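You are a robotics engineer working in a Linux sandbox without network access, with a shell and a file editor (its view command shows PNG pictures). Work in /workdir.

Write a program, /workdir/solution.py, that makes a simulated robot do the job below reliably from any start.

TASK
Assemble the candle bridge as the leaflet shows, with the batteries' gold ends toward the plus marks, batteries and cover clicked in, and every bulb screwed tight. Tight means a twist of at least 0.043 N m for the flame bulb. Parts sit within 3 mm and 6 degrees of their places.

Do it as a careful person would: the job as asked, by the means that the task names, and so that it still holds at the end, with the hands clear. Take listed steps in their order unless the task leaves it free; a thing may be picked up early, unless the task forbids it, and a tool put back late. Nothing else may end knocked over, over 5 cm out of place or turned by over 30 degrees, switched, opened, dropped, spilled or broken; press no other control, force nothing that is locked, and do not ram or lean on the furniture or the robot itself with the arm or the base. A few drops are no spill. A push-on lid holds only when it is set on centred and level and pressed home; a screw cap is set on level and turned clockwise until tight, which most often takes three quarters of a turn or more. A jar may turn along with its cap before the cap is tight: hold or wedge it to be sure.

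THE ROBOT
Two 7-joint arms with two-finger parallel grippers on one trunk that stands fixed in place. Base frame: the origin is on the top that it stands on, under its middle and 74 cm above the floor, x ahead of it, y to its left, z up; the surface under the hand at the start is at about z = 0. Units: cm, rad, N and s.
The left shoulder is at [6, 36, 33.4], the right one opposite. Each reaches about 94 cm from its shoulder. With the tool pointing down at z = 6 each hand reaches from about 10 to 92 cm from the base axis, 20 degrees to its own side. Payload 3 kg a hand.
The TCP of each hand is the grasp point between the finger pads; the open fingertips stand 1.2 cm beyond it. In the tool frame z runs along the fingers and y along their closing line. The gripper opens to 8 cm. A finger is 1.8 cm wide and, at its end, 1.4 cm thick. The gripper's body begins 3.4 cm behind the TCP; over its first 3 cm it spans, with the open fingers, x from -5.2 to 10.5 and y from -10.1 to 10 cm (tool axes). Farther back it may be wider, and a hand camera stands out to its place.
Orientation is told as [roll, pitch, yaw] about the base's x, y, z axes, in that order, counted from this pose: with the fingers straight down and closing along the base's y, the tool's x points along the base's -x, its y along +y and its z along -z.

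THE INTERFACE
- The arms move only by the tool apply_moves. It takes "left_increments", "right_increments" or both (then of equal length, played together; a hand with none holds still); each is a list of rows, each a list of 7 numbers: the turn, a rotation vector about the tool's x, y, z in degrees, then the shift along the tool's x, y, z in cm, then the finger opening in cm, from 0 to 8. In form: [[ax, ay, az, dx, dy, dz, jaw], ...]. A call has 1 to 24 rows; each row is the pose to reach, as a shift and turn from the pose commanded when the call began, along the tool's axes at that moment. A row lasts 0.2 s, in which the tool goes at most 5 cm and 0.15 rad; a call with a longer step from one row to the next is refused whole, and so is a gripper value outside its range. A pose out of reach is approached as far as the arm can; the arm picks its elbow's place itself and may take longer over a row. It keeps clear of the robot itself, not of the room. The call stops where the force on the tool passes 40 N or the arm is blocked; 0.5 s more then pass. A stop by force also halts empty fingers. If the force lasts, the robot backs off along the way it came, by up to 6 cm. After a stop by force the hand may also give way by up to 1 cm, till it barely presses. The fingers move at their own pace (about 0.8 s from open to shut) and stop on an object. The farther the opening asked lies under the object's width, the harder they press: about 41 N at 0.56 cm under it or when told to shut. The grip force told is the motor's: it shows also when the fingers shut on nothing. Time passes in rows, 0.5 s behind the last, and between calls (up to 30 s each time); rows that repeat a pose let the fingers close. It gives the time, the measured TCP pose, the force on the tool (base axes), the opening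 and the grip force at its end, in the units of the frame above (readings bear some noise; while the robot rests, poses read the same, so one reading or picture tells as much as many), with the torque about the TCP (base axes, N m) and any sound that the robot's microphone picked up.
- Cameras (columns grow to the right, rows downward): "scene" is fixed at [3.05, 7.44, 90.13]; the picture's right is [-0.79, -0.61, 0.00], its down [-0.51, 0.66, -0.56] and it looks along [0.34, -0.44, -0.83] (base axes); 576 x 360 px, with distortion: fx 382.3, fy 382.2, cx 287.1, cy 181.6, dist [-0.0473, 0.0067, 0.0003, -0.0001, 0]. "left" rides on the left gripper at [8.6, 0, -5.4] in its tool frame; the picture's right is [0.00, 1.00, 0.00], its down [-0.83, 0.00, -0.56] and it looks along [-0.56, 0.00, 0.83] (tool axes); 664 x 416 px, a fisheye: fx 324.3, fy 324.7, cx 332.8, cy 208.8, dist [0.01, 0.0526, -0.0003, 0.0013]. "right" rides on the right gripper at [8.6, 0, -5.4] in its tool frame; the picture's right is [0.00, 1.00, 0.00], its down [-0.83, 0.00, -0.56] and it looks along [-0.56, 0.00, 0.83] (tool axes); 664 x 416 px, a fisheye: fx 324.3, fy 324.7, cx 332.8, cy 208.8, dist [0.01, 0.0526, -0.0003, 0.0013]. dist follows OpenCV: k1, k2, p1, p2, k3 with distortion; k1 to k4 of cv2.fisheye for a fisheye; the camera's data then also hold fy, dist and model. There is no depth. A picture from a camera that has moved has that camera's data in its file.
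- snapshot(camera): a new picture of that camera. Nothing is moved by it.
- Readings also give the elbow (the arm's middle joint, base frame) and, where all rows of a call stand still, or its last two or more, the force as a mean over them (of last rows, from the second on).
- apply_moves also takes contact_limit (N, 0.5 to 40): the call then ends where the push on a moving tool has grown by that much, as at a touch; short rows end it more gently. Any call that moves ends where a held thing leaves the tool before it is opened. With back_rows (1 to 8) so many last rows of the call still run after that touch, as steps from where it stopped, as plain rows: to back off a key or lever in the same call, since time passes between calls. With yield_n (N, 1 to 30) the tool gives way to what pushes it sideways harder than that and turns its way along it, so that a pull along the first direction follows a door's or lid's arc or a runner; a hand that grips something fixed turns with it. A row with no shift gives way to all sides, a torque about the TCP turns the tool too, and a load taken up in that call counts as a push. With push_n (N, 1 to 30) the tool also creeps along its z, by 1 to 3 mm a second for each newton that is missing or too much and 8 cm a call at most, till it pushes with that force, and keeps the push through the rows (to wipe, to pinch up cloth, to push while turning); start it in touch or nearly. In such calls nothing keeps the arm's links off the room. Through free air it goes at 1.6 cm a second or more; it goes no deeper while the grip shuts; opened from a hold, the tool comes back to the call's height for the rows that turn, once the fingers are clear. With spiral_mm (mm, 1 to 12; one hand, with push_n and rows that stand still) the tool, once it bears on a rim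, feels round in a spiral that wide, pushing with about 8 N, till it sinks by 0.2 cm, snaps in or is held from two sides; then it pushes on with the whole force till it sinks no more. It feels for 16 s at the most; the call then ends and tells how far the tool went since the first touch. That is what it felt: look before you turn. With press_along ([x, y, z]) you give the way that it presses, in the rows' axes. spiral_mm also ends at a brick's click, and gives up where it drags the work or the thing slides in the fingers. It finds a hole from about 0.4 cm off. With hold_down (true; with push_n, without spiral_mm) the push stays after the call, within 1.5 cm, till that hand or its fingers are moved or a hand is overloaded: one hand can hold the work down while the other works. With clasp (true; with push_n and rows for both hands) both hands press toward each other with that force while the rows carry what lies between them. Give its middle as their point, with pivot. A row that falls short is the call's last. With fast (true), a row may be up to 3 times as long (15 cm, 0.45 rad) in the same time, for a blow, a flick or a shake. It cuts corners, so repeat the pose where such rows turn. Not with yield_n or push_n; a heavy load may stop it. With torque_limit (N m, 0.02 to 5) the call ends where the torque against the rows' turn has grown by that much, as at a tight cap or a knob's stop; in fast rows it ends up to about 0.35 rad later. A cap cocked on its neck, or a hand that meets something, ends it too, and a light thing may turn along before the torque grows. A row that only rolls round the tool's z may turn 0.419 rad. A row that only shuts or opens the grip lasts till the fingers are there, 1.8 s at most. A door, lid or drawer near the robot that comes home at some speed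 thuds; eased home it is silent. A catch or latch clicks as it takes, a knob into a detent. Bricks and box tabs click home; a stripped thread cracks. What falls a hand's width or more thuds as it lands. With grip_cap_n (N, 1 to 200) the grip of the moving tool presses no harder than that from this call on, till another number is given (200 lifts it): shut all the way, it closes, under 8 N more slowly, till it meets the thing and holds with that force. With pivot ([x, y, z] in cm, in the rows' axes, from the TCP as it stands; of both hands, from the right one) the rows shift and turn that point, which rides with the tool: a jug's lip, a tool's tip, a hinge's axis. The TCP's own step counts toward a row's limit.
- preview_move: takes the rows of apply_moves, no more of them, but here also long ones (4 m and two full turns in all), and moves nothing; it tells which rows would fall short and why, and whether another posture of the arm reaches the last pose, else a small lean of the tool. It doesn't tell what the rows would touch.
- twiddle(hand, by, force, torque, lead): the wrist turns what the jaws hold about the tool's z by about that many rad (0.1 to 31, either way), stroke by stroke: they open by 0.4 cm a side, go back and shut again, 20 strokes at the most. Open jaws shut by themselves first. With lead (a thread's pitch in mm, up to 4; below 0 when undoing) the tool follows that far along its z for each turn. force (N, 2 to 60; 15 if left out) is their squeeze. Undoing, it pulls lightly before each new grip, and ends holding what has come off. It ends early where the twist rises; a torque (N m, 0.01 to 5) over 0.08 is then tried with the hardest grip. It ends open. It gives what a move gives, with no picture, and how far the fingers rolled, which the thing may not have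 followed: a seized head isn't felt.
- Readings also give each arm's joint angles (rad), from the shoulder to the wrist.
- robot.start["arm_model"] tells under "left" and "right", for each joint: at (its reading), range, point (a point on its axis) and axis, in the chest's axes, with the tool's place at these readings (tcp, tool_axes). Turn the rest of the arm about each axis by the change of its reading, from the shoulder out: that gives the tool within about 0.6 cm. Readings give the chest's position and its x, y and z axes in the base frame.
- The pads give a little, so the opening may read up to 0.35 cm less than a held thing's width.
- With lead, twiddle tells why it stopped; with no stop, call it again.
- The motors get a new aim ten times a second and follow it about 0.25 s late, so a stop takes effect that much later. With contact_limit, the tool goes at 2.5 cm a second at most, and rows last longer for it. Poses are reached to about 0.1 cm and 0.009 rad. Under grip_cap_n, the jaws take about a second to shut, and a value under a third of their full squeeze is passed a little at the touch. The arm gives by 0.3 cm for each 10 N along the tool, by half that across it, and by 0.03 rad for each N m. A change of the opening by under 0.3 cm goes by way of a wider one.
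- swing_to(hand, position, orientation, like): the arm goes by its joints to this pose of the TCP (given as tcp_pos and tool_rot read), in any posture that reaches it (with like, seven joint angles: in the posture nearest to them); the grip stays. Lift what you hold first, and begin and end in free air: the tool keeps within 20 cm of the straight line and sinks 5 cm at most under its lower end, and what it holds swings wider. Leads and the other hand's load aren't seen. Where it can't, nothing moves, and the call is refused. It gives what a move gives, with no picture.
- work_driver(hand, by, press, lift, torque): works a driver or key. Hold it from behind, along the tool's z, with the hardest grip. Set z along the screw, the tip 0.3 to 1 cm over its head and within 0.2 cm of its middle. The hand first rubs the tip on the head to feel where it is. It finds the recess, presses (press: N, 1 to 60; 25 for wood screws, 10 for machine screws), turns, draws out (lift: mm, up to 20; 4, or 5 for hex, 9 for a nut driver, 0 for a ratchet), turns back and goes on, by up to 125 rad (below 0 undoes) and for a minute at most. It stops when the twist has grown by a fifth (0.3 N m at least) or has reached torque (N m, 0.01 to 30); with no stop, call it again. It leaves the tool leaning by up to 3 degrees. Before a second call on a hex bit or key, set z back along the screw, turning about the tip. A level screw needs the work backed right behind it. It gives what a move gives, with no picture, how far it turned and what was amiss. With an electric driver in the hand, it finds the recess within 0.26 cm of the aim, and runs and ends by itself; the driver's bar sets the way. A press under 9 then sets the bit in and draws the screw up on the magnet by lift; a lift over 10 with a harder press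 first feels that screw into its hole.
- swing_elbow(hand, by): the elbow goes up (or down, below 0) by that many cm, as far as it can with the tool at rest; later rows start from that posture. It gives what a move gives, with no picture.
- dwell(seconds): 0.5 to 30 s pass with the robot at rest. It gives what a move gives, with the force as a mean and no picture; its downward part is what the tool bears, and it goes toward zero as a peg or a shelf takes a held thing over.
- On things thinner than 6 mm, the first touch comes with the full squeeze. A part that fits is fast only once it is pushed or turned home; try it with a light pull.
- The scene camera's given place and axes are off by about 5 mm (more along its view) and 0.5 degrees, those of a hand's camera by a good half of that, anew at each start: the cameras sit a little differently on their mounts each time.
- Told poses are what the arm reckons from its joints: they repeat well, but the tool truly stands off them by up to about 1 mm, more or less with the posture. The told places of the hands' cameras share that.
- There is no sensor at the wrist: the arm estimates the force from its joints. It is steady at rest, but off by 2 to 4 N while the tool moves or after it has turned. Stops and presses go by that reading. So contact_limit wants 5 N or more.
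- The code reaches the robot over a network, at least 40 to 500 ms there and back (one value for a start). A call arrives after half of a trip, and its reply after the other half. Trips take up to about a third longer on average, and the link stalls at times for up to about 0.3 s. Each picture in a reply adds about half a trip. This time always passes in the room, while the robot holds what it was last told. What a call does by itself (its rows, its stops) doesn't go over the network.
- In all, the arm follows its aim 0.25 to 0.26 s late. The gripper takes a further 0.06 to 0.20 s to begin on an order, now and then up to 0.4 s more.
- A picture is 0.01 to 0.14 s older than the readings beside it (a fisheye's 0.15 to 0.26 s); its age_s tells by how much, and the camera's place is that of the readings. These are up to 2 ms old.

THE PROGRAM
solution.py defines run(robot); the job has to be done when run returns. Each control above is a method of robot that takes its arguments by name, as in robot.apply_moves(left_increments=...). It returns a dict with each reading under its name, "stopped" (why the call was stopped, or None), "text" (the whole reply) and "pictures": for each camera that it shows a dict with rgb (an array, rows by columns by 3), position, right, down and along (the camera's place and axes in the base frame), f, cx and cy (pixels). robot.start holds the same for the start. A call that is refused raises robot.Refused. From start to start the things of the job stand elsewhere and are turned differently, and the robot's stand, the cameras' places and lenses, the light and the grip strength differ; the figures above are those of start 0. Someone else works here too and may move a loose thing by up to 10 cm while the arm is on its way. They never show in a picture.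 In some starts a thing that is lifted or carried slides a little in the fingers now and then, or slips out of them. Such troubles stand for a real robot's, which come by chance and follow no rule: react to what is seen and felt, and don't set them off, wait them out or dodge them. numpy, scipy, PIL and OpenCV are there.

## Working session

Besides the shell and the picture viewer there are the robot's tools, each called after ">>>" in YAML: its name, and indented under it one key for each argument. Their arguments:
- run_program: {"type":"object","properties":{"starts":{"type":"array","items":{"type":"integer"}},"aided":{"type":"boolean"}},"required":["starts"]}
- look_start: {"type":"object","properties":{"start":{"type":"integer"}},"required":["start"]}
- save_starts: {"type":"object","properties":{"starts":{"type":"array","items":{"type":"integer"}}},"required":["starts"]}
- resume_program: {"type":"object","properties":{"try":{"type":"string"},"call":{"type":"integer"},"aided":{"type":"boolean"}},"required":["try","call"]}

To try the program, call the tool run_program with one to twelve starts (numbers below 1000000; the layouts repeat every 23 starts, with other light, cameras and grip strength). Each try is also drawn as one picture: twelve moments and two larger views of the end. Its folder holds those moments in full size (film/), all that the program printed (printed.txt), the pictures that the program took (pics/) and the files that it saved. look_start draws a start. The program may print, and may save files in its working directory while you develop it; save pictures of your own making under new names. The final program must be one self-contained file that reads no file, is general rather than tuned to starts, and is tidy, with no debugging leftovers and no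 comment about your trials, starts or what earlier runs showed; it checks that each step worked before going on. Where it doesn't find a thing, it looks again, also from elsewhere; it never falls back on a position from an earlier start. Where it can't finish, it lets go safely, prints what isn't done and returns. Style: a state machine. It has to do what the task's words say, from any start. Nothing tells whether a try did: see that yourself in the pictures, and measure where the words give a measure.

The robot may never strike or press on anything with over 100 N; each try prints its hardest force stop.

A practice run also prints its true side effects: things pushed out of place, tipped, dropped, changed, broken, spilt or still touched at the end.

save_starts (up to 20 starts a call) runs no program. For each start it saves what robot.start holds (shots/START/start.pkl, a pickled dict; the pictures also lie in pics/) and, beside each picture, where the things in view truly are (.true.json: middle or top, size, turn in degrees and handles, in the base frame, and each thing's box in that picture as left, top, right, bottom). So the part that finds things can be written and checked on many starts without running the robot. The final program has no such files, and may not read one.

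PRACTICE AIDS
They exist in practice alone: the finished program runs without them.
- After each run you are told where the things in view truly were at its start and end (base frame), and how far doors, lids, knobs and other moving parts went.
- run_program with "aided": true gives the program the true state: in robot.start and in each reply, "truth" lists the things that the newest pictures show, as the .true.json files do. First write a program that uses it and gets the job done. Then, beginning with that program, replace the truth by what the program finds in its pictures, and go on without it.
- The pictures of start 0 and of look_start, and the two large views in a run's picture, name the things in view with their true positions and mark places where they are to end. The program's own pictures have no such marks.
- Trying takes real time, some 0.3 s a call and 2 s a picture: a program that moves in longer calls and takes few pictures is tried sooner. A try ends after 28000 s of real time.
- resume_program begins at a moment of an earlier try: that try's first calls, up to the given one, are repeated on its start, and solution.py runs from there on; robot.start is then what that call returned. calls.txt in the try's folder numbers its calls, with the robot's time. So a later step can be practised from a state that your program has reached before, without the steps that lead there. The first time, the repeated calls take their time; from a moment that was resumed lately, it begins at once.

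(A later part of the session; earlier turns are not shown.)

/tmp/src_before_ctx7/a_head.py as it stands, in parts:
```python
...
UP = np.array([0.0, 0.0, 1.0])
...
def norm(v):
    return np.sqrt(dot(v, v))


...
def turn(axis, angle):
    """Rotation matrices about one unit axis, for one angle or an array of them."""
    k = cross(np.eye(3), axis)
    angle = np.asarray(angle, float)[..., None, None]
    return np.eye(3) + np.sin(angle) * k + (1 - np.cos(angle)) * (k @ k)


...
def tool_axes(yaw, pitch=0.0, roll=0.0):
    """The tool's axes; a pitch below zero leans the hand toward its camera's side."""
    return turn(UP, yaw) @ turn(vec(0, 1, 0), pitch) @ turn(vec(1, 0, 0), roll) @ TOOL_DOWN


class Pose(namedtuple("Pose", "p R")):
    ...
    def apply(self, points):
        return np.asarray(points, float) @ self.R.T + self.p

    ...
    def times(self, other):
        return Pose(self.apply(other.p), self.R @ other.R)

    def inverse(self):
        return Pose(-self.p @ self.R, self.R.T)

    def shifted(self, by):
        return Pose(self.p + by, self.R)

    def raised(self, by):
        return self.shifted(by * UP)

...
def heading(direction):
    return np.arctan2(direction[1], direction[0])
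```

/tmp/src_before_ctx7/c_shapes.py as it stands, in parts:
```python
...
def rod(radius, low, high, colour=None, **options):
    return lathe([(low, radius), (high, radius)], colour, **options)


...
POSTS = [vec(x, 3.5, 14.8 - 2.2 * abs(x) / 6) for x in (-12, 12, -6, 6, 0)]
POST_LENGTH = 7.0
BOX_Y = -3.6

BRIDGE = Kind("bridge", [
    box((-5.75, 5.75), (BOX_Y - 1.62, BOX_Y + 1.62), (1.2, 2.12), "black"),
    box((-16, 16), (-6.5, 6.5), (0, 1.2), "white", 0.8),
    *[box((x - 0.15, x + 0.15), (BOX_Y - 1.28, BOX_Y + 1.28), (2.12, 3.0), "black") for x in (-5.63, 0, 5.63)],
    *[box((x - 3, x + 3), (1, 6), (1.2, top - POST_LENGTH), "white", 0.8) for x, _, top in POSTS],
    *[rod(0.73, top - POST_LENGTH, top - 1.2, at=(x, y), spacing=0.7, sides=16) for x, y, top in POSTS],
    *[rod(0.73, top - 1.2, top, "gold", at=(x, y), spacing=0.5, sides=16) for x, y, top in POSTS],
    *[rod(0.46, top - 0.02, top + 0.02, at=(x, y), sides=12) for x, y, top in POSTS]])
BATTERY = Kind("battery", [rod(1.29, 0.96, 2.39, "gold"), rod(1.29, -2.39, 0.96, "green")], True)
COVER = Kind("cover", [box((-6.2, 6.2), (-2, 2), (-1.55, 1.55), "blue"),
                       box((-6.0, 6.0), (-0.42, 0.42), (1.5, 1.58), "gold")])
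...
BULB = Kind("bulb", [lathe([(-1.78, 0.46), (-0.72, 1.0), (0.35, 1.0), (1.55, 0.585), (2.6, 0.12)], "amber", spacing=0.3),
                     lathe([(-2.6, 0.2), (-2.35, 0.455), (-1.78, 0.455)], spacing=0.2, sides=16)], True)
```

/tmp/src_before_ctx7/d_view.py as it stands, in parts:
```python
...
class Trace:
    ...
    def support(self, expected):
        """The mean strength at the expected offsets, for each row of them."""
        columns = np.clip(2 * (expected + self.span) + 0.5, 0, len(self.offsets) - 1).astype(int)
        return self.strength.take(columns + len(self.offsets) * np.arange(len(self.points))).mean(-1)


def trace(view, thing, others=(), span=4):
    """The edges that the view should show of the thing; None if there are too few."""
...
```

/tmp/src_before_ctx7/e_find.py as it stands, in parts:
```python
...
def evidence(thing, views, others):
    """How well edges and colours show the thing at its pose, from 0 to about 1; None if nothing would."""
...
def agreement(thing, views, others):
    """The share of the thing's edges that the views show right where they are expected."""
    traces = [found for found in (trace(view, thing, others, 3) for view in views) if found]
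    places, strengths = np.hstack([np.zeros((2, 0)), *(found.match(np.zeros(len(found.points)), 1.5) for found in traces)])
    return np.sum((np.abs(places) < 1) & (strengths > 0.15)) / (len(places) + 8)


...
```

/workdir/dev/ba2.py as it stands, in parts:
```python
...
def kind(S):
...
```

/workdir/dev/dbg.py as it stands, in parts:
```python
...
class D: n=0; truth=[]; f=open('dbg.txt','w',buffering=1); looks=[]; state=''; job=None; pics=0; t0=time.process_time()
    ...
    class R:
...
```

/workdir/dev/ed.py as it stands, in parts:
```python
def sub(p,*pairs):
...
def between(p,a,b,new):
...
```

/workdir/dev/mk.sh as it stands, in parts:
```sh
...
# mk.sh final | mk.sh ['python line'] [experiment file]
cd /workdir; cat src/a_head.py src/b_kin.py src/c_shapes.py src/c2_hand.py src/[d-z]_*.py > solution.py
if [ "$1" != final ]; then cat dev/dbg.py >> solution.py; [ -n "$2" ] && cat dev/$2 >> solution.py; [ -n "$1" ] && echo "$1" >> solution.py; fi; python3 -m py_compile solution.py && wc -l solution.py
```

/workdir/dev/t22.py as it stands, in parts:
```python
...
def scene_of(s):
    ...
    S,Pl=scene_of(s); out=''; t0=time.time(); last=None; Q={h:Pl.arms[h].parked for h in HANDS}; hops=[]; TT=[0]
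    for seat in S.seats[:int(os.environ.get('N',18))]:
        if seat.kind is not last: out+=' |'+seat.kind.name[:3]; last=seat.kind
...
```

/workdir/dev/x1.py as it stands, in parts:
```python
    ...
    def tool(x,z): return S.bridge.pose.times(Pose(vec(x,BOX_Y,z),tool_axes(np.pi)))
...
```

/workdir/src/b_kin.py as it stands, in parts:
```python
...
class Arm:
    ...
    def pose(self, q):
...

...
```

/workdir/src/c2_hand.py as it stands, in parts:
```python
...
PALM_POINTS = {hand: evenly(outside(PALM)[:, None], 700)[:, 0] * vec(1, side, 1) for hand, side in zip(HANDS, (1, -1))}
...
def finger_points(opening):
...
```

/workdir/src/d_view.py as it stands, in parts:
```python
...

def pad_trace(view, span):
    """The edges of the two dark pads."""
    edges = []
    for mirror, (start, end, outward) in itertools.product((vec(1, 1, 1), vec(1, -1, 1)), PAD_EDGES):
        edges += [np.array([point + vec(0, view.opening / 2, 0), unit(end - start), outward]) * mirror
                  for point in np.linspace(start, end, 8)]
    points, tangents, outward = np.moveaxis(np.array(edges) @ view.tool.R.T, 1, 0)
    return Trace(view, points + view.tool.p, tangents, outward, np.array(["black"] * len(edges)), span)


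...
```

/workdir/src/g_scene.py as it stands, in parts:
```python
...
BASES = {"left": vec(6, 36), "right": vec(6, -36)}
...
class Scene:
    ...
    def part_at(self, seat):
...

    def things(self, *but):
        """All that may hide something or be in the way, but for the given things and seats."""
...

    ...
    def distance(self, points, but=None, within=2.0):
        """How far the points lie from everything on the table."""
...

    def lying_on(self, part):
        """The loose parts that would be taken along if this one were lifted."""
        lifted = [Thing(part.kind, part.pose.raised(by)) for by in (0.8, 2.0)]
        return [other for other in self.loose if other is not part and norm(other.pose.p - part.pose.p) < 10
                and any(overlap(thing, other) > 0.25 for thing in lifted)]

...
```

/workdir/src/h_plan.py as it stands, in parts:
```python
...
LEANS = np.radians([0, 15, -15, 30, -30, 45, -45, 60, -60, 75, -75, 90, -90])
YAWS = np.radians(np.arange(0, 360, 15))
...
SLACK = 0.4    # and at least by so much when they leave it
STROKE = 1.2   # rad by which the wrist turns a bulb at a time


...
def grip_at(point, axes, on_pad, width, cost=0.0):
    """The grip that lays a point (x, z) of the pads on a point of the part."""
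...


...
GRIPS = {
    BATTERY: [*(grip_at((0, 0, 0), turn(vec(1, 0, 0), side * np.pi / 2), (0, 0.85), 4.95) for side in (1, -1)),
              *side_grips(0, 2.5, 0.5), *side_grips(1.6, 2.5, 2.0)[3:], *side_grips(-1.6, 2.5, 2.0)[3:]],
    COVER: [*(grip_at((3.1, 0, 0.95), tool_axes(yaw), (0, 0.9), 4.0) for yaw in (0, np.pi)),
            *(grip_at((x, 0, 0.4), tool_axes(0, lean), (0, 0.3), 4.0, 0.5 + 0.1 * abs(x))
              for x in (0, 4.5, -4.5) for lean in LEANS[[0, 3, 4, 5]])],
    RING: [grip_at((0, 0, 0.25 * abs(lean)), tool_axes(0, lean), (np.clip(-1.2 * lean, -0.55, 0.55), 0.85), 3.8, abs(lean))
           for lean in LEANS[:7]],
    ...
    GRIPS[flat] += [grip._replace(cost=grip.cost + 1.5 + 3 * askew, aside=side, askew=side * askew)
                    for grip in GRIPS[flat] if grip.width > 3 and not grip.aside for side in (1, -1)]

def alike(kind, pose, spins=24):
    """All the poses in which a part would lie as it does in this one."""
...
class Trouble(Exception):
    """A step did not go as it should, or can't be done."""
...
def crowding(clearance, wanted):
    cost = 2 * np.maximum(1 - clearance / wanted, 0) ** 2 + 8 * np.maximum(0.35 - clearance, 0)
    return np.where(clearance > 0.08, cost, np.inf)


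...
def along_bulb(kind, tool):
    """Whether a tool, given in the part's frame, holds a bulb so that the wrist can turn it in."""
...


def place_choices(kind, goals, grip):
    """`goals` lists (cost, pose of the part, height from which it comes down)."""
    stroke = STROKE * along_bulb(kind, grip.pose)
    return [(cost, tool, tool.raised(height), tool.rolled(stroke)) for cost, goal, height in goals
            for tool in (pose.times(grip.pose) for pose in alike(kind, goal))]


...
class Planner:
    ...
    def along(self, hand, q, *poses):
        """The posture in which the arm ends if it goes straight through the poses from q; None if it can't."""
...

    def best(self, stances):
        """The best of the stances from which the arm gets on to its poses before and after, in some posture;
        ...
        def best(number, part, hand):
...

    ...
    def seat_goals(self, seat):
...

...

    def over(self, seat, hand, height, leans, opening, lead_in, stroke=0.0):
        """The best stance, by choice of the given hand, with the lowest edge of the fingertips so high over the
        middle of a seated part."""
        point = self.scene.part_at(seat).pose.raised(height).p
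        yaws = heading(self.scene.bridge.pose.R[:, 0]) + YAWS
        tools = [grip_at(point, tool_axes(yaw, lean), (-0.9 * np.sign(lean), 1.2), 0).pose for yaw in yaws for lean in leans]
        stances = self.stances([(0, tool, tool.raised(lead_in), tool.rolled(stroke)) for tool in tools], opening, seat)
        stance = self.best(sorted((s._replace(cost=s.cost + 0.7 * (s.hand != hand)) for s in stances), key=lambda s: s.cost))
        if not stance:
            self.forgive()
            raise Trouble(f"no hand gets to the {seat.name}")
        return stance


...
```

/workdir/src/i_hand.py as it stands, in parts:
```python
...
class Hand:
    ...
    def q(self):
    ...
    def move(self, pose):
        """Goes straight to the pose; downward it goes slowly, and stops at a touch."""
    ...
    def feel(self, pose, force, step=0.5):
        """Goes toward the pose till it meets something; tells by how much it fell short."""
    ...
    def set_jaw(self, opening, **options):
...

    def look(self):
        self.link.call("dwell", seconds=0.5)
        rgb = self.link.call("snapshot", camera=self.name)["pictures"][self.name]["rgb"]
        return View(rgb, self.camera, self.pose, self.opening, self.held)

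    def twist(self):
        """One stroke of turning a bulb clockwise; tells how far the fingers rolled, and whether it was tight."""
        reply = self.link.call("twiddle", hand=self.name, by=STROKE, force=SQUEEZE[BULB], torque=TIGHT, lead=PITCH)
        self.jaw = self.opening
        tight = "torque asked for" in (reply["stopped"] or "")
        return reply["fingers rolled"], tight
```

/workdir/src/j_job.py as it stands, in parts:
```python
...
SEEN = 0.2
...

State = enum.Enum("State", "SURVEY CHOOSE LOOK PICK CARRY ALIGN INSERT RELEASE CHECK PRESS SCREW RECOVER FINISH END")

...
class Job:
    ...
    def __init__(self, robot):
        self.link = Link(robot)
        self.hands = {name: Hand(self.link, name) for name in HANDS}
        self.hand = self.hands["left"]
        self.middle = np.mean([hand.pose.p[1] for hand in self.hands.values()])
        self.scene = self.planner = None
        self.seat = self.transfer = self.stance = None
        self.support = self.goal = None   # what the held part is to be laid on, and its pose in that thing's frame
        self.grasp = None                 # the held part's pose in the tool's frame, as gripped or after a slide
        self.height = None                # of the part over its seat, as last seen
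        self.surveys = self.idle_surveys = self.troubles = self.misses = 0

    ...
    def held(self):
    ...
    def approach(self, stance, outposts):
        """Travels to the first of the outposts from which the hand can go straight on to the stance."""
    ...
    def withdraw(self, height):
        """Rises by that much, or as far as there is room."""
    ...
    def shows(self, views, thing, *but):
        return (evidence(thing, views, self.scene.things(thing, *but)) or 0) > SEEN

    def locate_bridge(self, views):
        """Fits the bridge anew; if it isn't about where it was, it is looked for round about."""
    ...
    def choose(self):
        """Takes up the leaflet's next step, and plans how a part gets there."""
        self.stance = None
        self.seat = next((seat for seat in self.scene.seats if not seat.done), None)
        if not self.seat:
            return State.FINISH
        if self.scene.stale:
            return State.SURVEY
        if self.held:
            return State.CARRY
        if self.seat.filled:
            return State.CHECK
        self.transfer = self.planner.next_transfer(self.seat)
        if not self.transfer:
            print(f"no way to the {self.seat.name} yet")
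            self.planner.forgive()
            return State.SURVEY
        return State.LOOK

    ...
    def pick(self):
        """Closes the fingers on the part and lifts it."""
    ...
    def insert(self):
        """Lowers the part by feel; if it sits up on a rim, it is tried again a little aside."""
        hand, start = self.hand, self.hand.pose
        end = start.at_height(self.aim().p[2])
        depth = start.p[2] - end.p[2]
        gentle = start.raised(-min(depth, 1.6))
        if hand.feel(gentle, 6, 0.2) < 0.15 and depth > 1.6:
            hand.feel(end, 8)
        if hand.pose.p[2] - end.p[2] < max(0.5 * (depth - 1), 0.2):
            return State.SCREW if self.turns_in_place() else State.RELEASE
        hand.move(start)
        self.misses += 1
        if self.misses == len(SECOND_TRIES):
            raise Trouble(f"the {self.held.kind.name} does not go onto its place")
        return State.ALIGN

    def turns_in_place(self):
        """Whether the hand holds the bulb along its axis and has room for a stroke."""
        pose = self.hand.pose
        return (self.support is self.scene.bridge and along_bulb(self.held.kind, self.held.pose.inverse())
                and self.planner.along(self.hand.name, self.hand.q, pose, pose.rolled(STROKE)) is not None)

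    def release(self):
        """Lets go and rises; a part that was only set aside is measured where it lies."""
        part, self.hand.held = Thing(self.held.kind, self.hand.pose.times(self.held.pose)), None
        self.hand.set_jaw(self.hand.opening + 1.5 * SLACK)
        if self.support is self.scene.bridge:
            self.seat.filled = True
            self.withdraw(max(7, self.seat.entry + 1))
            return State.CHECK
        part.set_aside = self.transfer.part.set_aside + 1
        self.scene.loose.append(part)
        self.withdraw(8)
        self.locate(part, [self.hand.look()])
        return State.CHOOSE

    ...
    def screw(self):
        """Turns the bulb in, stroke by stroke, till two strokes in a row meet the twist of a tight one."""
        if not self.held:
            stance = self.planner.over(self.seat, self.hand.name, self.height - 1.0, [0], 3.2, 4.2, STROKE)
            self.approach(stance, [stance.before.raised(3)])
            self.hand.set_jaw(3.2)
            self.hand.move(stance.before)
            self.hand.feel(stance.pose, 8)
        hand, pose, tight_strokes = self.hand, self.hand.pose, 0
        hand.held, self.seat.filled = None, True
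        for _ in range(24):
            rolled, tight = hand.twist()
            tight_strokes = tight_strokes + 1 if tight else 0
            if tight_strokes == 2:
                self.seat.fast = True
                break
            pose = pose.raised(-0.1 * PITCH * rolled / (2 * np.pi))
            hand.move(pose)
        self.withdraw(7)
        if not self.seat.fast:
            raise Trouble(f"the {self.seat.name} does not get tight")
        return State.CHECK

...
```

```bash
cd /workdir && export OMP_NUM_THREADS=1 OPENBLAS_NUM_THREADS=1 && cat > dev/t53.py <<'EOF'
exec(open('/workdir/dev/t22.py').read().split("if __name__")[0])
S,Pl=scene_of(9); S.loose=[]
for k in (0,1,2):
  seat=S.seats[k]
  for gi in ((0,1) if k==2 else (0,)):
    g=GRIPS[seat.kind][gi]; seen=set()
    for c,tool,*_ in place_choices(seat.kind,Pl.seat_goals(seat),g):
        if tool.R[2,2]>-.95: continue
        L=S.bridge.pose.inverse().times(tool); o=[]
        for pts in (finger_points(g.width+SLACK),PALM_POINTS['left'],PALM_POINTS['right']):
            d=S.distance(tool.apply(pts)); o.append('%.2f%s'%(d.min(),pts[d.argmin()].round(1)))
        print(k,gi,c,L.p.round(2),L.R[:,0].round(1),*o)
  seat.filled=True
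EOF
python3 dev/t53.py; grep -h -A14 "^INSERT cover" runs/02[67]*/dbg.txt | grep "apply\* \|^==" | cut -c1-150 | head -40
```

```text
0 0 0 [-2.8  -3.38  4.37] [ 0.   1.  -0.3] -0.02[ 0.9 -2.9  1.2] -1.07[ 7.3  1.5 -4.4] -1.07[ 7.3  1.  -4.4]
0 0 0 [-2.8 -3.6  4.4] [-0.  1. -0.] 0.20[ 0.9 -2.7  1.2] 0.60[ 7.3  1.5 -4.4] 0.60[ 7.3  1.5 -6.6]
0 0 0 [-2.8  -3.82  4.37] [-0.   1.   0.3] -0.02[-0.9  2.7  1.2] 0.58[ 9.1  1.5 -6.2] 0.60[ 8.5  1.5 -4.4]
0 0 0.3 [-2.8  -3.38  5.27] [ 0.   1.  -0.3] 0.88[ 0.9 -2.7  1.2] -0.17[ 7.3  1.5 -4.4] -0.17[ 7.3  1.  -4.4]
0 0 0.3 [-2.8 -3.6  5.3] [-0.  1. -0.] 1.10[ 0.9 -2.7  1.2] 0.60[ 7.3  1.5 -4.4] 0.60[ 7.3  1.5 -6.6]
0 0 0.3 [-2.8  -3.82  5.27] [-0.   1.   0.3] 0.88[-0.9 -2.7  1.2] 0.58[ 9.1  1.5 -6.2] 0.60[ 8.5  1.5 -4.4]
1 0 0 [ 2.8  -3.38  4.37] [ 0.   1.  -0.3] -0.56[-0.2 -3.8  1.2] -1.07[ 7.3 -1.  -4.4] -1.07[ 7.3 -1.5 -4.4]
1 0 0 [ 2.8 -3.6  4.4] [-0.  1. -0.] -0.61[-0.2 -3.8  1.2] 0.60[ 7.3 -1.5 -8. ] 0.60[ 7.3 -1.5 -4.4]
1 0 0 [ 2.8  -3.82  4.37] [-0.   1.   0.3] -0.61[-0.2 -3.8  1.2] 0.60[ 8.5 -1.5 -4.4] 0.58[ 9.1 -1.5 -6.2]
1 0 0.3 [ 2.8  -3.38  5.27] [ 0.   1.  -0.3] 0.16[ 0.3 -3.5  1.2] -0.17[ 7.3 -1.  -4.4] -0.17[ 7.3 -1.5 -4.4]
1 0 0.3 [ 2.8 -3.6  5.3] [-0.  1. -0.] 0.23[-0.2 -3.8  1.2] 0.60[ 7.3 -1.5 -8. ] 0.60[ 7.3 -1.5 -4.4]
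1 0 0.3 [ 2.8  -3.82  5.27] [-0.   1.   0.3] 0.17[-0.3 -3.2  1.2] 0.60[ 8.5 -1.5 -4.4] 0.58[ 9.1 -1.5 -6.2]
2 0 0 [ 3.1  -3.6   5.25] [-1. -0.  0.] 0.15[ 1.   4.6 -2.7] -0.11[ 2.6  6.8 -7.9] 0.30[-1.9  7.1 -4.2]
2 0 0 [-3.1  -3.6   5.25] [ 1. -0.  0.] 0.15[ 1.  -4.6 -2.7] 0.30[-1.9 -7.1 -4.2] -0.11[ 2.6 -6.8 -7.9]
2 0 1.5 [ 3.1 -3.6  5.8] [-1. -0.  0.] 0.32[ 0.4  4.4 -2.3] -0.10[ 2.6  6.8 -7.9] 0.30[-1.9  7.1 -4.2]
2 0 1.5 [-3.1 -3.6  5.8] [ 1. -0.  0.] 0.32[ 0.4 -4.4 -2.3] 0.30[-1.9 -7.1 -4.2] -0.10[ 2.6 -6.8 -7.9]
2 0 5 [ 3.1 -3.6  7.2] [-1. -0.  0.] 0.61[ 0.9  4.  -1.2] 0.28[ 2.6  6.8 -7.9] 0.30[-1.9  7.1 -4.2]
2 0 5 [-3.1 -3.6  7.2] [ 1. -0.  0.] 0.61[ 0.9 -4.  -1.2] 0.30[-1.9 -7.1 -4.2] 0.28[ 2.6 -6.8 -7.9]
2 1 0 [ 3.1  -3.6   5.25] [ 1. -0.  0.] 0.15[-1.  -4.6 -2.7] 0.30[ 1.9 -7.1 -6.4] -0.22[-2.6 -7.1 -8.6]
2 1 0 [-3.1  -3.6   5.25] [-1.  0.  0.] 0.15[-1.   4.6 -2.7] -0.22[-2.6  7.1 -8.6] 0.30[ 1.9  7.1 -6.4]
2 1 1.5 [ 3.1 -3.6  5.8] [ 1. -0.  0.] 0.23[-1.  -4.4 -2.2] 0.30[ 1.9 -7.1 -6.4] -0.22[-2.6 -7.1 -8.6]
2 1 1.5 [-3.1 -3.6  5.8] [-1.  0.  0.] 0.23[-1.   4.4 -2.2] -0.22[-2.6  7.1 -8.6] 0.30[ 1.9  7.1 -6.4]
2 1 5 [ 3.1 -3.6  7.2] [ 1. -0.  0.] 0.65[-1.  -4.  -1.2] 0.31[ 1.9 -7.  -5. ] 0.28[-2.6 -7.6 -7.9]
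2 1 5 [-3.1 -3.6  7.2] [-1.  0.  0.] 0.65[-1.   4.  -1.2] 0.28[-2.6  7.6 -7.9] 0.31[ 1.9  7.  -5. ]
 #155 apply* r t=224 p=[39.32, -3.99, 6.92] r=[-0.0, -0.01, -1.7] F=[-0.4, 0.1, 0.0] o=3.99 g=21.4  
 #156 apply* r t=225 p=[39.16, -3.9, 5.66] r=[-0.0, -0.02, -1.69] F=[1.0, -0.7, 4.2] o=3.99 g=21.5  
 #130 apply* r t=210 p=[28.54, 4.12, 6.66] r=[-0.0, 0.0, 1.62] F=[0.6, -1.8, -1.1] o=3.99 g=21.4  
 #131 apply* r t=211 p=[28.55, 4.14, 5.49] r=[-0.01, 0.02, 1.63] F=[-0.4, 3.2, 1.3] o=3.99 g=20.6  
 #128 apply* l t=191 p=[29.98, 3.21, 6.61] r=[0.0, -0.0, 1.49] F=[0.6, 0.8, 2.4] o=3.99 g=26.2  
 #129 apply* l t=192 p=[29.9, 3.25, 5.77] r=[0.0, 0.0, 1.49] F=[0.2, -0.4, -1.2] o=3.99 g=26.2  
 #127 apply* l t=207 p=[36.79, -13.12, 6.71] r=[0.0, -0.01, -1.55] F=[0.6, -0.7, 0.5] o=3.98 g=20.3  
 #128 apply* l t=209 p=[36.77, -13.1, 5.23] r=[0.0, -0.0, -1.55] F=[0.7, 2.5, 0.1] o=3.98 g=20.5  
 #187 apply* r t=331 p=[14.32, -1.78, 5.89] r=[0.03, -0.01, 0.79] F=[0.0, 1.0, -1.2] o=4.1 g=19.7  
 #188 apply* r t=333 p=[14.34, -1.79, 3.88] r=[0.03, -0.01, 0.79] F=[-1.1, -1.7, 0.1] o=4.1 g=19.2  
 #221 apply* l t=382 p=[24.88, -23.44, 6.64] r=[-0.0, -0.0, 3.06] F=[-0.1, -1.0, 0.5] o=3.97 g=21.2  
 #222 apply* l t=383 p=[24.86, -23.46, 5.3] r=[-0.0, -0.0, 3.06] F=[0.3, 1.2, -1.8] o=3.97 g=21.9  
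 #230 apply* l t=398 p=[21.81, -22.71, 5.55] r=[0.0, 0.0, 1.5] F=[-2.8, 3.2, 6.9] o=0.0 g=14.4  
 #158 apply* r t=272 p=[30.06, 6.07, 6.73] r=[-0.0, 0.0, 1.61] F=[0.2, -1.1, 1.4] o=3.98 g=24.9  
 #159 apply* r t=274 p=[30.05, 6.16, 6.23] r=[-0.0, 0.0, 1.62] F=[0.6, 1.8, -1.1] o=3.98 g=24.2  
 #247 apply* r t=385 p=[20.8, -20.0, 6.71] r=[-0.0, 0.0, 1.76] F=[-0.8, -0.3, 0.1] o=3.97 g=25.0  
 #248 apply* r t=386 p=[20.82, -20.09, 6.33] r=[-0.01, 0.01, 1.76] F=[0.5, 0.3, -0.9] o=3.97 g=24.6  
 #265 apply* r t=417 p=[20.9, -20.12, 6.79] r=[-0.0, 0.0, 1.76] F=[0.9, 0.1, -0.6] o=3.97 g=24.5  
 #266 apply* r t=418 p=[20.87, -20.0, 5.67] r=[-0.01, 0.02, 1.77] F=[-0.6, 0.8, -1.7] o=3.97 g=24.7  
 #283 apply* r t=449 p=[20.83, -20.12, 7.28] r=[-0.01, -0.0, 1.76] F=[0.4, -0.5, -0.4] o=3.97 g=24.7  
 #201 apply* l t=302 p=[28.3, -11.8, 6.77] r=[-0.0, -0.01, 1.52] F=[-0.5, 0.3, 1.2] o=3.98 g=20.1  
 #202 apply* l t=303 p=[28.28, -11.75, 5.21] r=[-0.0, -0.01, 1.52] F=[0.1, 0.3, -2.2] o=3.98 g=19.8  
 #162 apply* r t=245 p=[30.76, -32.23, 6.61] r=[0.02, 0.01, -1.44] F=[2.6, 1.0, -0.6] o=3.99 g=22.1  
 #163 apply* r t=246 p=[30.71, -31.92, 5.01] r=[-0.01, 0.08, -1.46] F=[3.6, -7.6, 1.9] o=4.1 g=27.4  
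 #181 apply* r t=275 p=[30.59, -31.96, 6.63] r=[-0.02, -0.01, -1.41] F=[0.2, 1.2, 0.6] o=4.0 g=23.3  
 #182 apply* r t=276 p=[30.58, -31.95, 6.0] r=[-0.03, 0.01, -1.4] F=[2.0, -2.8, 3.8] o=4.0 g=23.6  
 #225 apply* r t=397 p=[18.71, -3.96, 4.68] r=[-0.0, 0.52, -0.0] F=[1.3, -0.4, 0.5] o=4.02 g=19.8  
 #226 apply* r t=399 p=[18.59, -4.03, 2.28] r=[-0.0, 0.52, -0.0] F=[-0.8, -0.6, -0.2] o=4.02 g=20.3  
 #256 apply* l t=451 p=[31.68, -16.11, 6.61] r=[-0.0, 0.0, 1.64] F=[0.7, 0.3, 0.1] o=3.98 g=20.3  
 #257 apply* l t=452 p=[31.69, -16.09, 5.22] r=[-0.0, 0.01, 1.64] F=[-0.4, -2.5, 0.7] o=3.98 g=20.6  
 #137 apply* r t=222 p=[23.03, -53.96, 7.14] r=[0.0, -0.01, 0.07] F=[0.3, -0.6, 0.8] o=3.98 g=22.2  
 #145 apply* r t=230 p=[23.08, -54.03, 7.15] r=[0.0, -0.01, 0.06] F=[-1.1, 0.2, -0.2] o=3.98 g=23.0  
 #153 apply* r t=238 p=[23.38, -53.93, 7.15] r=[-0.0, -0.01, 0.06] F=[0.4, 0.8, 1.2] o=3.98 g=21.8  
 #161 apply* r t=246 p=[22.81, -53.97, 7.16] r=[-0.0, -0.01, 0.06] F=[-0.4, -1.2, 0.1] o=3.98 g=22.7  
 #208 apply* r t=325 p=[23.1, -54.03, 7.28] r=[-0.0, 0.0, 0.06] F=[-0.2, -0.6, -0.1] o=3.98 g=21.3  
 #288 apply* r t=471 p=[56.01, -14.02, 7.5] r=[0.0, -0.01, 2.62] F=[-0.3, -0.5, -0.3] o=2.21 g=19.5  
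 #289 apply* r t=472 p=[56.04, -14.04, 5.09] r=[0.0, -0.01, 2.62] F=[-0.2, 0.0, 0.6] o=2.21 g=18.8  
 #118 apply* r t=169 p=[33.98, -50.63, 6.64] r=[0.0, -0.01, 2.72] F=[0.9, -0.3, 0.2] o=3.98 g=22.3  
 #119 apply* r t=170 p=[34.07, -50.62, 5.75] r=[0.0, -0.01, 2.71] F=[-0.6, 0.5, 0.0] o=3.98 g=22.4  
 #127 apply* r t=183 p=[31.42, -48.88, 5.84] r=[0.0, -0.52, 1.68] F=[-0.6, -0.5, 1.7] o=0.0 g=24.3  ['heard: snap']
```

```bash
cd /workdir && grep -n -i -B2 -A28 "def drag" dev/x20.py | head -70; grep -h "apply\|bridge" runs/028_start5/dbg.txt | cut -c1-170 | head -30
```

```text
45-            say('TROUBLE',e); fails+=1; n+=(n%12==0)
46-    J.finish()
47:def drag(J,big):
48-    S=J.scene; seat=S.seats[-1]
49-    st=J.planner.over(seat,'left',-1.6-1.9,LEANS[:5],3,3); J.approach(st,[st.before.raised(3)]); h=J.hand
50-    h.set_jaw(3); h.move(st.before); J.locate_bridge([h.look()]); h.feel(st.pose,8)
51-    away=unit(vec(*(S.bridge.pose.p[:2]-BASES['right']),0))
52-    for step in [np.r_[4*away,0,0,0],vec(0,0,0,0,0,.3),np.r_[4*cross(UP,away),0,0,0]]+[vec(0,8,0,0,0,.4)]*big:
53-        h.set_jaw(0,grip_cap_n=200); a=h.pose; post=Pose(S.part_at(seat).pose.p,np.eye(3)); mv=post.nudged(step).times(post.inverse())
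54-        h.play(line([a,mv.times(a)],.6)); S.bridge.pose=mv.times(S.bridge.pose); say('EXPECT',r2(S.bridge.pose.p),np.degrees(heading(S.bridge.pose.R[:,0])))
55-        h.set_jaw(3); b=h.pose; h.move(b.raised(4)); J.locate_bridge([h.look()]); h.move(b)
56-    h.move(b.raised(6)); J.finish()
57-def run(robot):
58-    J=Job(robot); J.step(State.SURVEY); J.step(State.CHOOSE); s=int(os.getcwd().split('start')[-1])
59-    try: drag(J,s%23==5) if s%23 in (0,5) else probes(J,s,96)
60-    except Exception: say(traceback.format_exc()); raise
 #34 apply l t=70 p=[31.9, -39.32, 20.42] r=[0.0, 0.52, 0.52] F=[-0.5, -1.8, 5.5] o=3.04 g=0.0  
 #35 apply l t=71 p=[31.79, -39.36, 17.49] r=[0.0, 0.52, 0.52] F=[-2.3, -2.6, 4.2] o=3.04 g=0.1  
   bridge agree=0.81 p=[28.55, -39.18, -0.05] err=[-0.05, 0.02, -0.05] tilt=0 yaw=-90.5/-91.0
 #38 apply* l t=74 p=[31.85, -39.33, 14.42] r=[0.0, 0.52, 0.52] F=[0.5, 0.1, -0.2] o=3.04 g=0.1  
 #39 apply l t=76 p=[31.9, -39.29, 14.44] r=[0.0, 0.53, 0.52] F=[1.2, 0.9, 0.6] o=1.47 g=35.9  
 #40 apply l t=78 p=[35.7, -39.83, 14.44] r=[0.0, 0.53, 0.51] F=[-3.2, 3.6, 0.1] o=1.47 g=36.1  
 #41 apply l t=80 p=[35.7, -39.84, 14.43] r=[0.0, 0.53, 0.51] F=[1.4, 0.2, 0.5] o=2.94 g=0.1  
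 #42 apply l t=82 p=[35.86, -39.79, 18.4] r=[-0.0, 0.53, 0.51] F=[0.5, 0.2, -0.3] o=2.94 g=0.1  
   bridge agree=0.83 p=[32.3, -39.74, -0.06] err=[-0.0, -0.04, -0.06] tilt=0 yaw=-90.4/-90.0
 #45 apply l t=84 p=[35.7, -39.88, 14.48] r=[-0.0, 0.53, 0.51] F=[0.1, 0.2, 0.4] o=2.94 g=0.0  
 #46 apply l t=86 p=[35.68, -39.86, 14.44] r=[-0.0, 0.53, 0.51] F=[-0.2, 0.4, -0.2] o=1.47 g=35.9  
 #47 apply l t=88 p=[35.64, -39.9, 14.39] r=[-0.0, 0.52, 0.81] F=[0.2, -3.7, 0.0] o=1.47 g=36.4  
 #48 apply l t=89 p=[35.73, -39.82, 14.5] r=[0.0, 0.52, 0.81] F=[-1.0, 0.1, 0.0] o=2.98 g=0.0  
 #49 apply l t=90 p=[35.75, -39.85, 18.41] r=[0.0, 0.52, 0.81] F=[-1.1, 0.3, -0.5] o=2.98 g=0.0  
   bridge agree=0.22 p=[32.46, -40.69, -0.07] err=[0.16, -0.99, -0.07] tilt=0 yaw=-73.5/-90.0
   bridge agree=0.77 p=[32.32, -39.69, -0.1] err=[0.02, 0.01, -0.1] tilt=0 yaw=-90.0/-90.0
 #52 apply l t=93 p=[35.71, -39.85, 14.52] r=[0.0, 0.52, 0.81] F=[-0.3, 0.1, -0.2] o=2.98 g=0.1  
 #53 apply l t=95 p=[35.7, -39.83, 14.56] r=[0.0, 0.52, 0.81] F=[-0.9, 0.4, -0.1] o=1.5 g=35.6  
 #54 apply l t=97 p=[36.22, -35.99, 14.58] r=[0.0, 0.52, 0.81] F=[-1.9, -4.6, -0.8] o=1.5 g=35.5  
 #55 apply l t=98 p=[36.29, -35.9, 14.58] r=[-0.0, 0.52, 0.81] F=[0.4, -0.2, -0.4] o=2.98 g=0.1  
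 #56 apply l t=99 p=[36.26, -35.89, 18.6] r=[-0.0, 0.52, 0.81] F=[1.7, 0.2, 0.5] o=2.98 g=0.0  
   bridge agree=0.76 p=[32.83, -35.88, -0.07] err=[-0.07, -0.08, -0.07] tilt=0 yaw=-89.4/-89.0
 #59 apply l t=102 p=[36.35, -35.93, 14.55] r=[-0.0, 0.52, 0.81] F=[-0.1, 0.1, 0.0] o=2.98 g=0.0  
 #60 apply l t=104 p=[36.33, -35.91, 14.53] r=[0.0, 0.52, 0.81] F=[-1.9, 1.7, -0.4] o=1.5 g=35.5  
 #61 apply l t=107 p=[36.29, -27.98, 14.54] r=[-0.0, 0.52, 1.21] F=[-1.3, -6.6, 1.0] o=1.47 g=36.1  
 #62 apply l t=108 p=[36.31, -27.82, 14.54] r=[-0.0, 0.52, 1.22] F=[-2.9, -0.3, 0.6] o=2.94 g=0.0  
 #63 apply l t=110 p=[36.33, -27.88, 18.52] r=[-0.0, 0.52, 1.22] F=[-2.6, -1.2, 0.1] o=2.94 g=0.0  
   bridge agree=0.23 p=[33.1, -29.32, -0.04] err=[0.2, -0.82, -0.04] tilt=0 yaw=-66.4/-79.0
   bridge agree=0.81 p=[32.87, -28.52, -0.11] err=[-0.03, -0.02, -0.11] tilt=0 yaw=-79.4/-79.0
 #66 apply l t=112 p=[36.31, -27.82, 14.55] r=[-0.0, 0.52, 1.22] F=[-2.3, -1.2, 3.6] o=2.94 g=0.1  
```

```bash
cd /workdir && cat > /tmp/e2.py <<'EOF'
import sys; sys.path.insert(0,'/workdir/dev')
from ed import *
sub('h_plan.py',
("8 * np.maximum(0.35 - clearance, 0)","6 * np.maximum(0.22 * wanted - clearance, 0) * (wanted > 1)"),
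("STROKE = 1.2   # rad by which the wrist turns a bulb at a time\n","STROKES = {1.2: 0, 0.6: 1.0}   # rad by which the wrist may turn a bulb at a time, and how little that is liked\n"),
("""    stroke = STROKE * along_bulb(kind, grip.pose)
    return [(cost, tool, tool.raised(height), tool.rolled(stroke)) for cost, goal, height in goals
            for tool in (pose.times(grip.pose) for pose in alike(kind, goal))]
""","""    strokes = STROKES if along_bulb(kind, grip.pose) else {0: 0}
    return [(cost + extra, tool, tool.raised(height), tool.rolled(stroke)) for cost, goal, height in goals
            for tool in (pose.times(grip.pose) for pose in alike(kind, goal)) for stroke, extra in strokes.items()]
"""))
between('h_plan.py',"    def over(","        stance = self.best(sorted(",'''    def over(self, seat, hand, height, leans, opening, lead_in, onward=lambda tool: [(0, tool)]):
        """The best stance, by choice of the given hand, with the lowest edge of the fingertips so high over the
        middle of a seated part. `onward` tells the poses that the tool may go on to, with their costs."""
        point = self.scene.part_at(seat).pose.raised(height).p
        yaws = heading(self.scene.bridge.pose.R[:, 0]) + YAWS
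        tools = [grip_at(point, tool_axes(yaw, lean), (-0.9 * np.sign(lean), 1.2), 0).pose for yaw in yaws for lean in leans]
        choices = [(cost, tool, tool.raised(lead_in), after) for tool in tools for cost, after in onward(tool)]
        stances = self.stances(choices, opening, seat)
''')
sub('h_plan.py',("""def place_choices(""",'''def strokes(tool):
    return [(cost, tool.rolled(stroke)) for stroke, cost in STROKES.items()]


def place_choices('''),
("""    strokes = STROKES if along_bulb(kind, grip.pose) else {0: 0}
    return [(cost + extra, tool, tool.raised(height), tool.rolled(stroke)) for cost, goal, height in goals
            for tool in (pose.times(grip.pose) for pose in alike(kind, goal)) for stroke, extra in strokes.items()]
""","""    onward = strokes if along_bulb(kind, grip.pose) else stay
    return [(cost + extra, tool, tool.raised(height), after) for cost, goal, height in goals
            for tool in (pose.times(grip.pose) for pose in alike(kind, goal)) for extra, after in onward(tool)]
"""),
("def strokes(tool):","def stay(tool):\n    return [(0, tool)]\n\n\ndef strokes(tool):"),
("onward=lambda tool: [(0, tool)]","onward=stay"),
("""    COVER: [*(grip_at((3.1, 0, 0.95), tool_axes(yaw), (0, 0.9), 4.0) for yaw in (0, np.pi)),
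""","""    COVER: [*(grip_at((3.1, 0, 0.95), tool_axes(yaw), (0, 0.9), 4.0) for yaw in (0, np.pi)),
            *(grip_at((x, 0, 0.95), tool_axes(yaw, lean), (0, 0.9), 4.0, 4.0)
              for x in (2.3, 3.1, 3.9) for yaw in (0, np.pi) for lean in (0, 0.12, -0.12) if lean or x != 3.1),
"""),
("if grip.width > 3 and not grip.aside for","if grip.width > 3 and grip.cost < 4 and not grip.aside for"))
sub('g_scene.py',("    def lying_on(",'''    def way_out(self):
        """A short, free way by which the bridge's seats get clearly farther from a base that is too near; or None."""
        seats, plate = self.bridge.pose.apply([seat.pose.p for seat in self.seats]), self.bridge.pose.apply(BRIDGE.solids[1].edges[:, 0])

        def room(shift):
            return min(norm((seats + shift)[:, :2] - base).min() for base in BASES.values())

        def is_free(shift):
            gaps = self.distance(plate + np.linspace(0, shift, 6)[:, None], self.bridge).min(1)
            return gaps.min() > min(gaps[0] - 0.1, 0.8)

        shifts = [length * way for length in (4.5, 3.5) for way in turn(UP, np.radians(np.arange(0, 360, 10)))[:, 0]]
        gaining = sorted((shift for shift in shifts if room(shift) - 2 > room(0) < 24), key=room, reverse=True)
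        return next(filter(is_free, gaining), None)

    def lying_on('''))
sub('i_hand.py',("def twist(self):","def twist(self, stroke):"),("by=STROKE","by=stroke"))
sub('j_job.py',
("SURVEY CHOOSE LOOK","SURVEY CHOOSE SHIFT LOOK"),
("""        self.surveys = self.idle""","""        self.shifts_left = 3              # tries at dragging the bridge
        self.surveys = self.idle"""),
("""            return State.CHECK
        self.transfer = self.planner""","""            return State.CHECK
        if self.shifts_left and self.scene.way_out() is not None:
            return State.SHIFT
        self.shifts_left = 0
        self.transfer = self.planner"""),
("    def look(self):\n",'''    def shift(self):
        """Drags the bridge by its middle post a little away from a base that leaves the hands too little room."""
        self.shifts_left -= 1
        bridge, by = self.scene.bridge, self.scene.way_out()
        stance = self.planner.over(self.scene.seats[-1], self.hand.name, -3.5, LEANS[:5], 3, 3, lambda tool: [(0, tool.shifted(by))])
        self.approach(stance, [stance.before.raised(3)])
        hand, planned = self.hand, bridge.pose
        hand.set_jaw(3)
        self.locate_bridge([hand.look()])
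        start = bridge.pose.times(planned.inverse()).times(stance.pose)
        hand.move(start.raised(3))
        hand.move(start)
        hand.set_jaw(0, grip_cap_n=40)
        if abs(hand.opening - 2 * POST_RADIUS) > 0.4:
            raise Trouble("the fingers did not close on the post")
        self.shifts_left = 0
        hand.feel(start.shifted(by), 18)
        bridge.pose = bridge.pose.shifted((hand.pose.p - start.p) * (1, 1, 0))
        hand.set_jaw(3)
        self.withdraw(7)
        self.locate_bridge([hand.look()])
        return State.CHOOSE

    def look(self):
'''),
("return State.SCREW if self.turns_in_place() else State.RELEASE",
 """turning = self.support is self.scene.bridge and along_bulb(self.held.kind, self.held.pose.inverse())
            return State.SCREW if turning and self.free_stroke() else State.RELEASE"""),
("[0], 3.2, 4.2, STROKE)","[0], 3.2, 4.2, strokes)"),
("""        hand, pose, tight_strokes = self.hand, self.hand.pose, 0
""","""        hand, pose, stroke, tight_strokes = self.hand, self.hand.pose, self.free_stroke() or min(STROKES), 0
"""),
("""        for _ in range(24):
            rolled, tight = hand.twist()""","""        for _ in range(int(29 / stroke)):
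            rolled, tight = hand.twist(stroke)"""),
("""        return (evidence(thing, views, self.scene.things(thing, *but)) or 0) > SEEN
""","""        \"\"\"Faint colours will do where the edges are right.\"\"\"
        others = self.scene.things(thing, *but)
        return (evidence(thing, views, others) or 0) > (0.09 if agreement(thing, views, others) > 0.6 else SEEN)
"""))
between('j_job.py',"    def turns_in_place(","    def release(",'''    def free_stroke(self):
        """The longest stroke that the hand has room for where it stands, or 0."""
        hand = self.hand
        return max(stroke * (self.planner.along(hand.name, hand.q, hand.pose, hand.pose.rolled(stroke)) is not None) for stroke in STROKES)

''')
sub('c_shapes.py',("POST_LENGTH = 7.0\n","POST_LENGTH, POST_RADIUS = 7.0, 0.73\n"),("*[rod(0.73, top - POST_LENGTH","*[rod(POST_RADIUS, top - POST_LENGTH"),("*[rod(0.73, top - 1.2","*[rod(POST_RADIUS, top - 1.2"))
sub('d_view.py',("def pad_trace(",'''def slide(thing, views, others):
    """Moves a thing that is long in its x to where its ends show best; a fit alone would cling to its long edges."""
    way, shifts = thing.pose.R[:, 0], np.arange(-1.8, 1.8, 0.04)
    traces = [found for found in (trace(view, thing, others, 50) for view in views) if found]
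    merit = sum(len(found.points) * found.support(np.outer(shifts, found.gains @ way)) for found in traces)
    thing.pose = thing.pose.shifted(way * shifts[np.argmax(merit - 0.5 * shifts ** 2)])


def pad_trace('''))
# dev
p='/workdir/dev/t22.py'; s=open(p).read()
s=s.replace("    for seat in S.seats[:int(","""    by=S.way_out()
    if by is not None:
        try: st=Pl.over(S.seats[-1],'left',-3.5,LEANS[:5],3,3,lambda t:[(0,t.shifted(by))]); out+=' shift%s %s%.1f%s'%(by[:2].round(1),st.hand[0],st.cost,'P'*bool(abs(st.q[4])>1.8)); S.bridge.pose=S.bridge.pose.shifted(by)
        except Trouble: out+=' NOSHIFT'
    for seat in S.seats[:int(""")
s=s.replace("        seat.filled=True\n","""        seat.filled=True
        if t and (seat.kind in (BATTERY,COVER) or seat.kind is BULB and not along_bulb(BULB,t.grip.pose)):
            try:
                st=Pl.over(seat,t.pick.hand,-.4,[0],3.2,4.2,strokes) if seat.kind is BULB else Pl.over(seat,t.pick.hand,(seat.kind.corners@seat.pose.R[2]).max(),LEANS[:5],0,2.5)
                if st.cost>1.5: out+='>%s%.1f%s'%(st.hand[0],st.cost,'P'*bool(abs(st.q[4])>1.8))
            except Trouble: out+='>NOOVER'
""")
open(p,'w').write(s)
EOF
python3 /tmp/e2.py && export OMP_NUM_THREADS=1 OPENBLAS_NUM_THREADS=1 && (timeout 560 python3 dev/t22.py 0 5 6 8 1 3 7 10 13 15 19 21 > /tmp/a.txt 2>&1 & timeout 560 python3 dev/t22.py 12 16 18 22 2 4 9 11 14 17 20 > /tmp/b.txt 2>&1; wait; cat /tmp/a.txt /tmp/b.txt)
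```

```text
0 41s 7s [20 10  3  0  2  0  0  1]  shift[ 3.  -1.7] l0.5 |bat r r2.5(0/0) |cov r3.3(0/0 z5.3) |dri r3.5(0/0P) r l r l |sle l r2.4(45/45) l2.9(30/60) r3.0(30/60) r3.7(15/75) |bul r3.0(29/30)>NOOVER r r2.4(14/15)>NOOVER r r
5 44s 19s [22  8  1  1  4  1  1]  shift[2.2 2.7] l0.2 |bat r3.8(0/0P)>l1.7 [bat r0.4(0/0)] r6.7(0/0P)>r3.7P |cov r5.6(0/0 z5.1P)>r4.4P |dri l r l l l4.1(30/30~) |sle l r l r r2.6(45/45) |bul l r r2.1(15/15) r2.5(15/15)>r2.3 r5.2(59/59)
6 44s 17s [14 13  7  3  0  1]  shift[1.5 4.2] l0.2 |bat l2.3(15/15) r3.8(15/0P) |cov [cov r3.0(0/0 z3.5p)] l2.9(0/0 z5.2) |dri r5.3(3/14P) l r2.9(14/14) l l5.0(0/0p) |sle l2.5(44/45) l l l r |bul l4.7(45/45)>NOOVER l l2.6(29/29)>NOOVER r r2.9(29/29)>l2.6
8 21s 4s [17 18  0  3]  shift[2.9 3.4] l0.0 |bat l r3.5(0/15P) |cov [cov r3.0(29/29 z2.3)] l3.1(0/0 z5.2) |dri l l l r l3.4(15/15) |sle l l l l l2.8(30/59) |bul l r l r r
1 13s 2s [26  9  1]  |bat r r |cov r5.5(0/0 z5.2p) |dri l l r r l |sle l l l r l2.2(45/45) |bul l l l l l2.4(15/15)
3 22s 5s [22 12  2]  |bat l r2.2(0/0) |cov r6.9(17/0 z5.3~) |dri r l r r r3.4(29/30~) |sle l l l r l2.6(30/59) |bul r l r l l2.6(15/15)
7 27s 13s [16 10  6  1  0  1  1  1]  |bat r r2.0(0/0) |cov l3.0(0/0 z5.2) |dri r l r r l |sle r l l r l6.0(15/75) |bul r l l l l
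10 18s 7s [16 13  3  1  1  0  2]  |bat r r5.1(30/0~) |cov r6.8(0/0 z5.3~) |dri r l l l l |sle l l r l l |bul l l l l l2.6(14/15)
13 25s 7s [22 11  3  2  1  0  0  1]  |bat l r5.6(0/30P) |cov [cov r4.3(17/0 z3.5~)] l3.2(0/0 z5.3) |dri l r r l3.6(29/30~) [sle r0.6(1/15)] r |sle l l r r r2.4(30/60) |bul l l r l r2.6(29/30)
15 22s 5s [20 10  2  0  1  0  1]  |bat l r |cov l5.6(0/0 z5.3) |dri r r r l2.5(30/29) l2.6(30/29) |sle l l l l NONE |bul r l r l r
19 27s 5s [20 16  2]  |bat r r |cov l3.4(0/0 z5.3) |dri r r l l3.9(14/15~) [dri l4.7(15/14~)] l |sle l r l r r2.8(45/45) |bul r l l l r
21 24s 4s [20 13  4  0  1]  |bat r [bat r2.8(17/15)] l |cov l3.0(0/0 z5.2) |dri r l r r2.9(29/30) r3.0(33/45) |sle r l r r l2.6(30/59) |bul r l r l r
12 40s 19s [14 16  3  3  1  0  1]  shift[4.5 0. ] l0.0 |bat r2.2(15/0P) l4.6(15/0~) |cov r6.0(0/0 z5.2P) |dri l l l r [dri r8.3(29/29~p)] l |sle l l l l l |bul l l2.5(0/0) l2.6(30/30) r3.0(29/30) r5.2(59/59)
16 44s 6s [21 15  0  1  3]  shift[3.  1.8] l0.3 |bat l r2.1(12/15) |cov r5.1(0/0 z5.3) |dri l l l2.4(30/29) r4.2(45/44) [sle l0.3(15/14)] l2.0(30/29) |sle l l l l [sle l3.3(15/14)] l |bul l>NOOVER r2.3(14/14) r2.9(29/29)>l2.0 r2.6(30/29) r3.3(29/29)
18 37s 19s [13 12  6  3  2  1  1]  shift[ 4.2 -1.5] r1.2 |bat r2.1(0/15P) r2.9(0/0P)>r1.7P |cov r5.4(0/0 z5.2P)>r2.2P |dri r r r3.0(14/15) r3.3(45/45) [sle l0.0(0/0)] r |sle r r r r r2.9(45/45) |bul r r r r2.1(14/15) r
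22 33s 19s [19  9  8  1  0  0  1]  |bat r3.4(30/0P) [bat r5.3(0/0p)] l |cov r5.5(0/0 z5.4P) |dri l l l l l |sle l l l l l |bul l r l r l2.5(30/30)
2 18s 4s [19 11  3  1  1  0  0  1]  |bat r l |cov l3.7(0/0 z5.3) |dri r l l l r |sle r r l l2.7(30/59) r2.8(30/59) |bul r l l l r2.6(14/14)
4 21s 5s [24 12  1  1  0  2]  |bat l4.3(30/0~) r6.7(0/0~) |cov l3.6(0/0 z5.3) |dri l l r [sle r0.5(14/14)] r3.1(30/30) [sle r0.9(14/14)] r |sle l l r l l |bul l l l l l2.5(14/15)
9 14s 3s [22 14]  |bat r r2.5(30/0) |cov l4.0(0/0 z5.3) |dri l r l r l |sle l r l r l2.4(30/59) |bul l r l r l
11 19s 2s [22 11  2  0  0  0  1]  |bat r l6.0(0/15) |cov r3.1(0/0 z5.3) |dri r r l r [sle l0.5(0/0)] l |sle l l r r r |bul r l l l2.7(35/29) NONE
14 32s 6s [23 10  4  1]  |bat l6.6(17/21) [bat r10.9(15/15p)] l2.7(15/0) |cov l3.4(0/0 z5.2) |dri l l l l r3.2(0/0~) |sle l r r l2.4(30/59) r3.2(30/59) |bul r l l l r
17 25s 7s [20 14  1  3  2]  |bat r r3.5(9/15P) |cov [cov r3.6(30/29 z2.3)] l3.1(0/0 z5.3) |dri r l l l [sle l0.4(15/14)] [bul r0.4(0/0)] NONE |sle r l l l r2.8(30/59) |bul r l r l r
20 33s 12s [21 12  3  1  1]  |bat r l4.3(15/33) |cov l3.5(0/0 z5.3) |dri r l r l [sle l4.2(14/14p)] l6.9(0/0p) |sle r r r r r |bul l l l l l
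```

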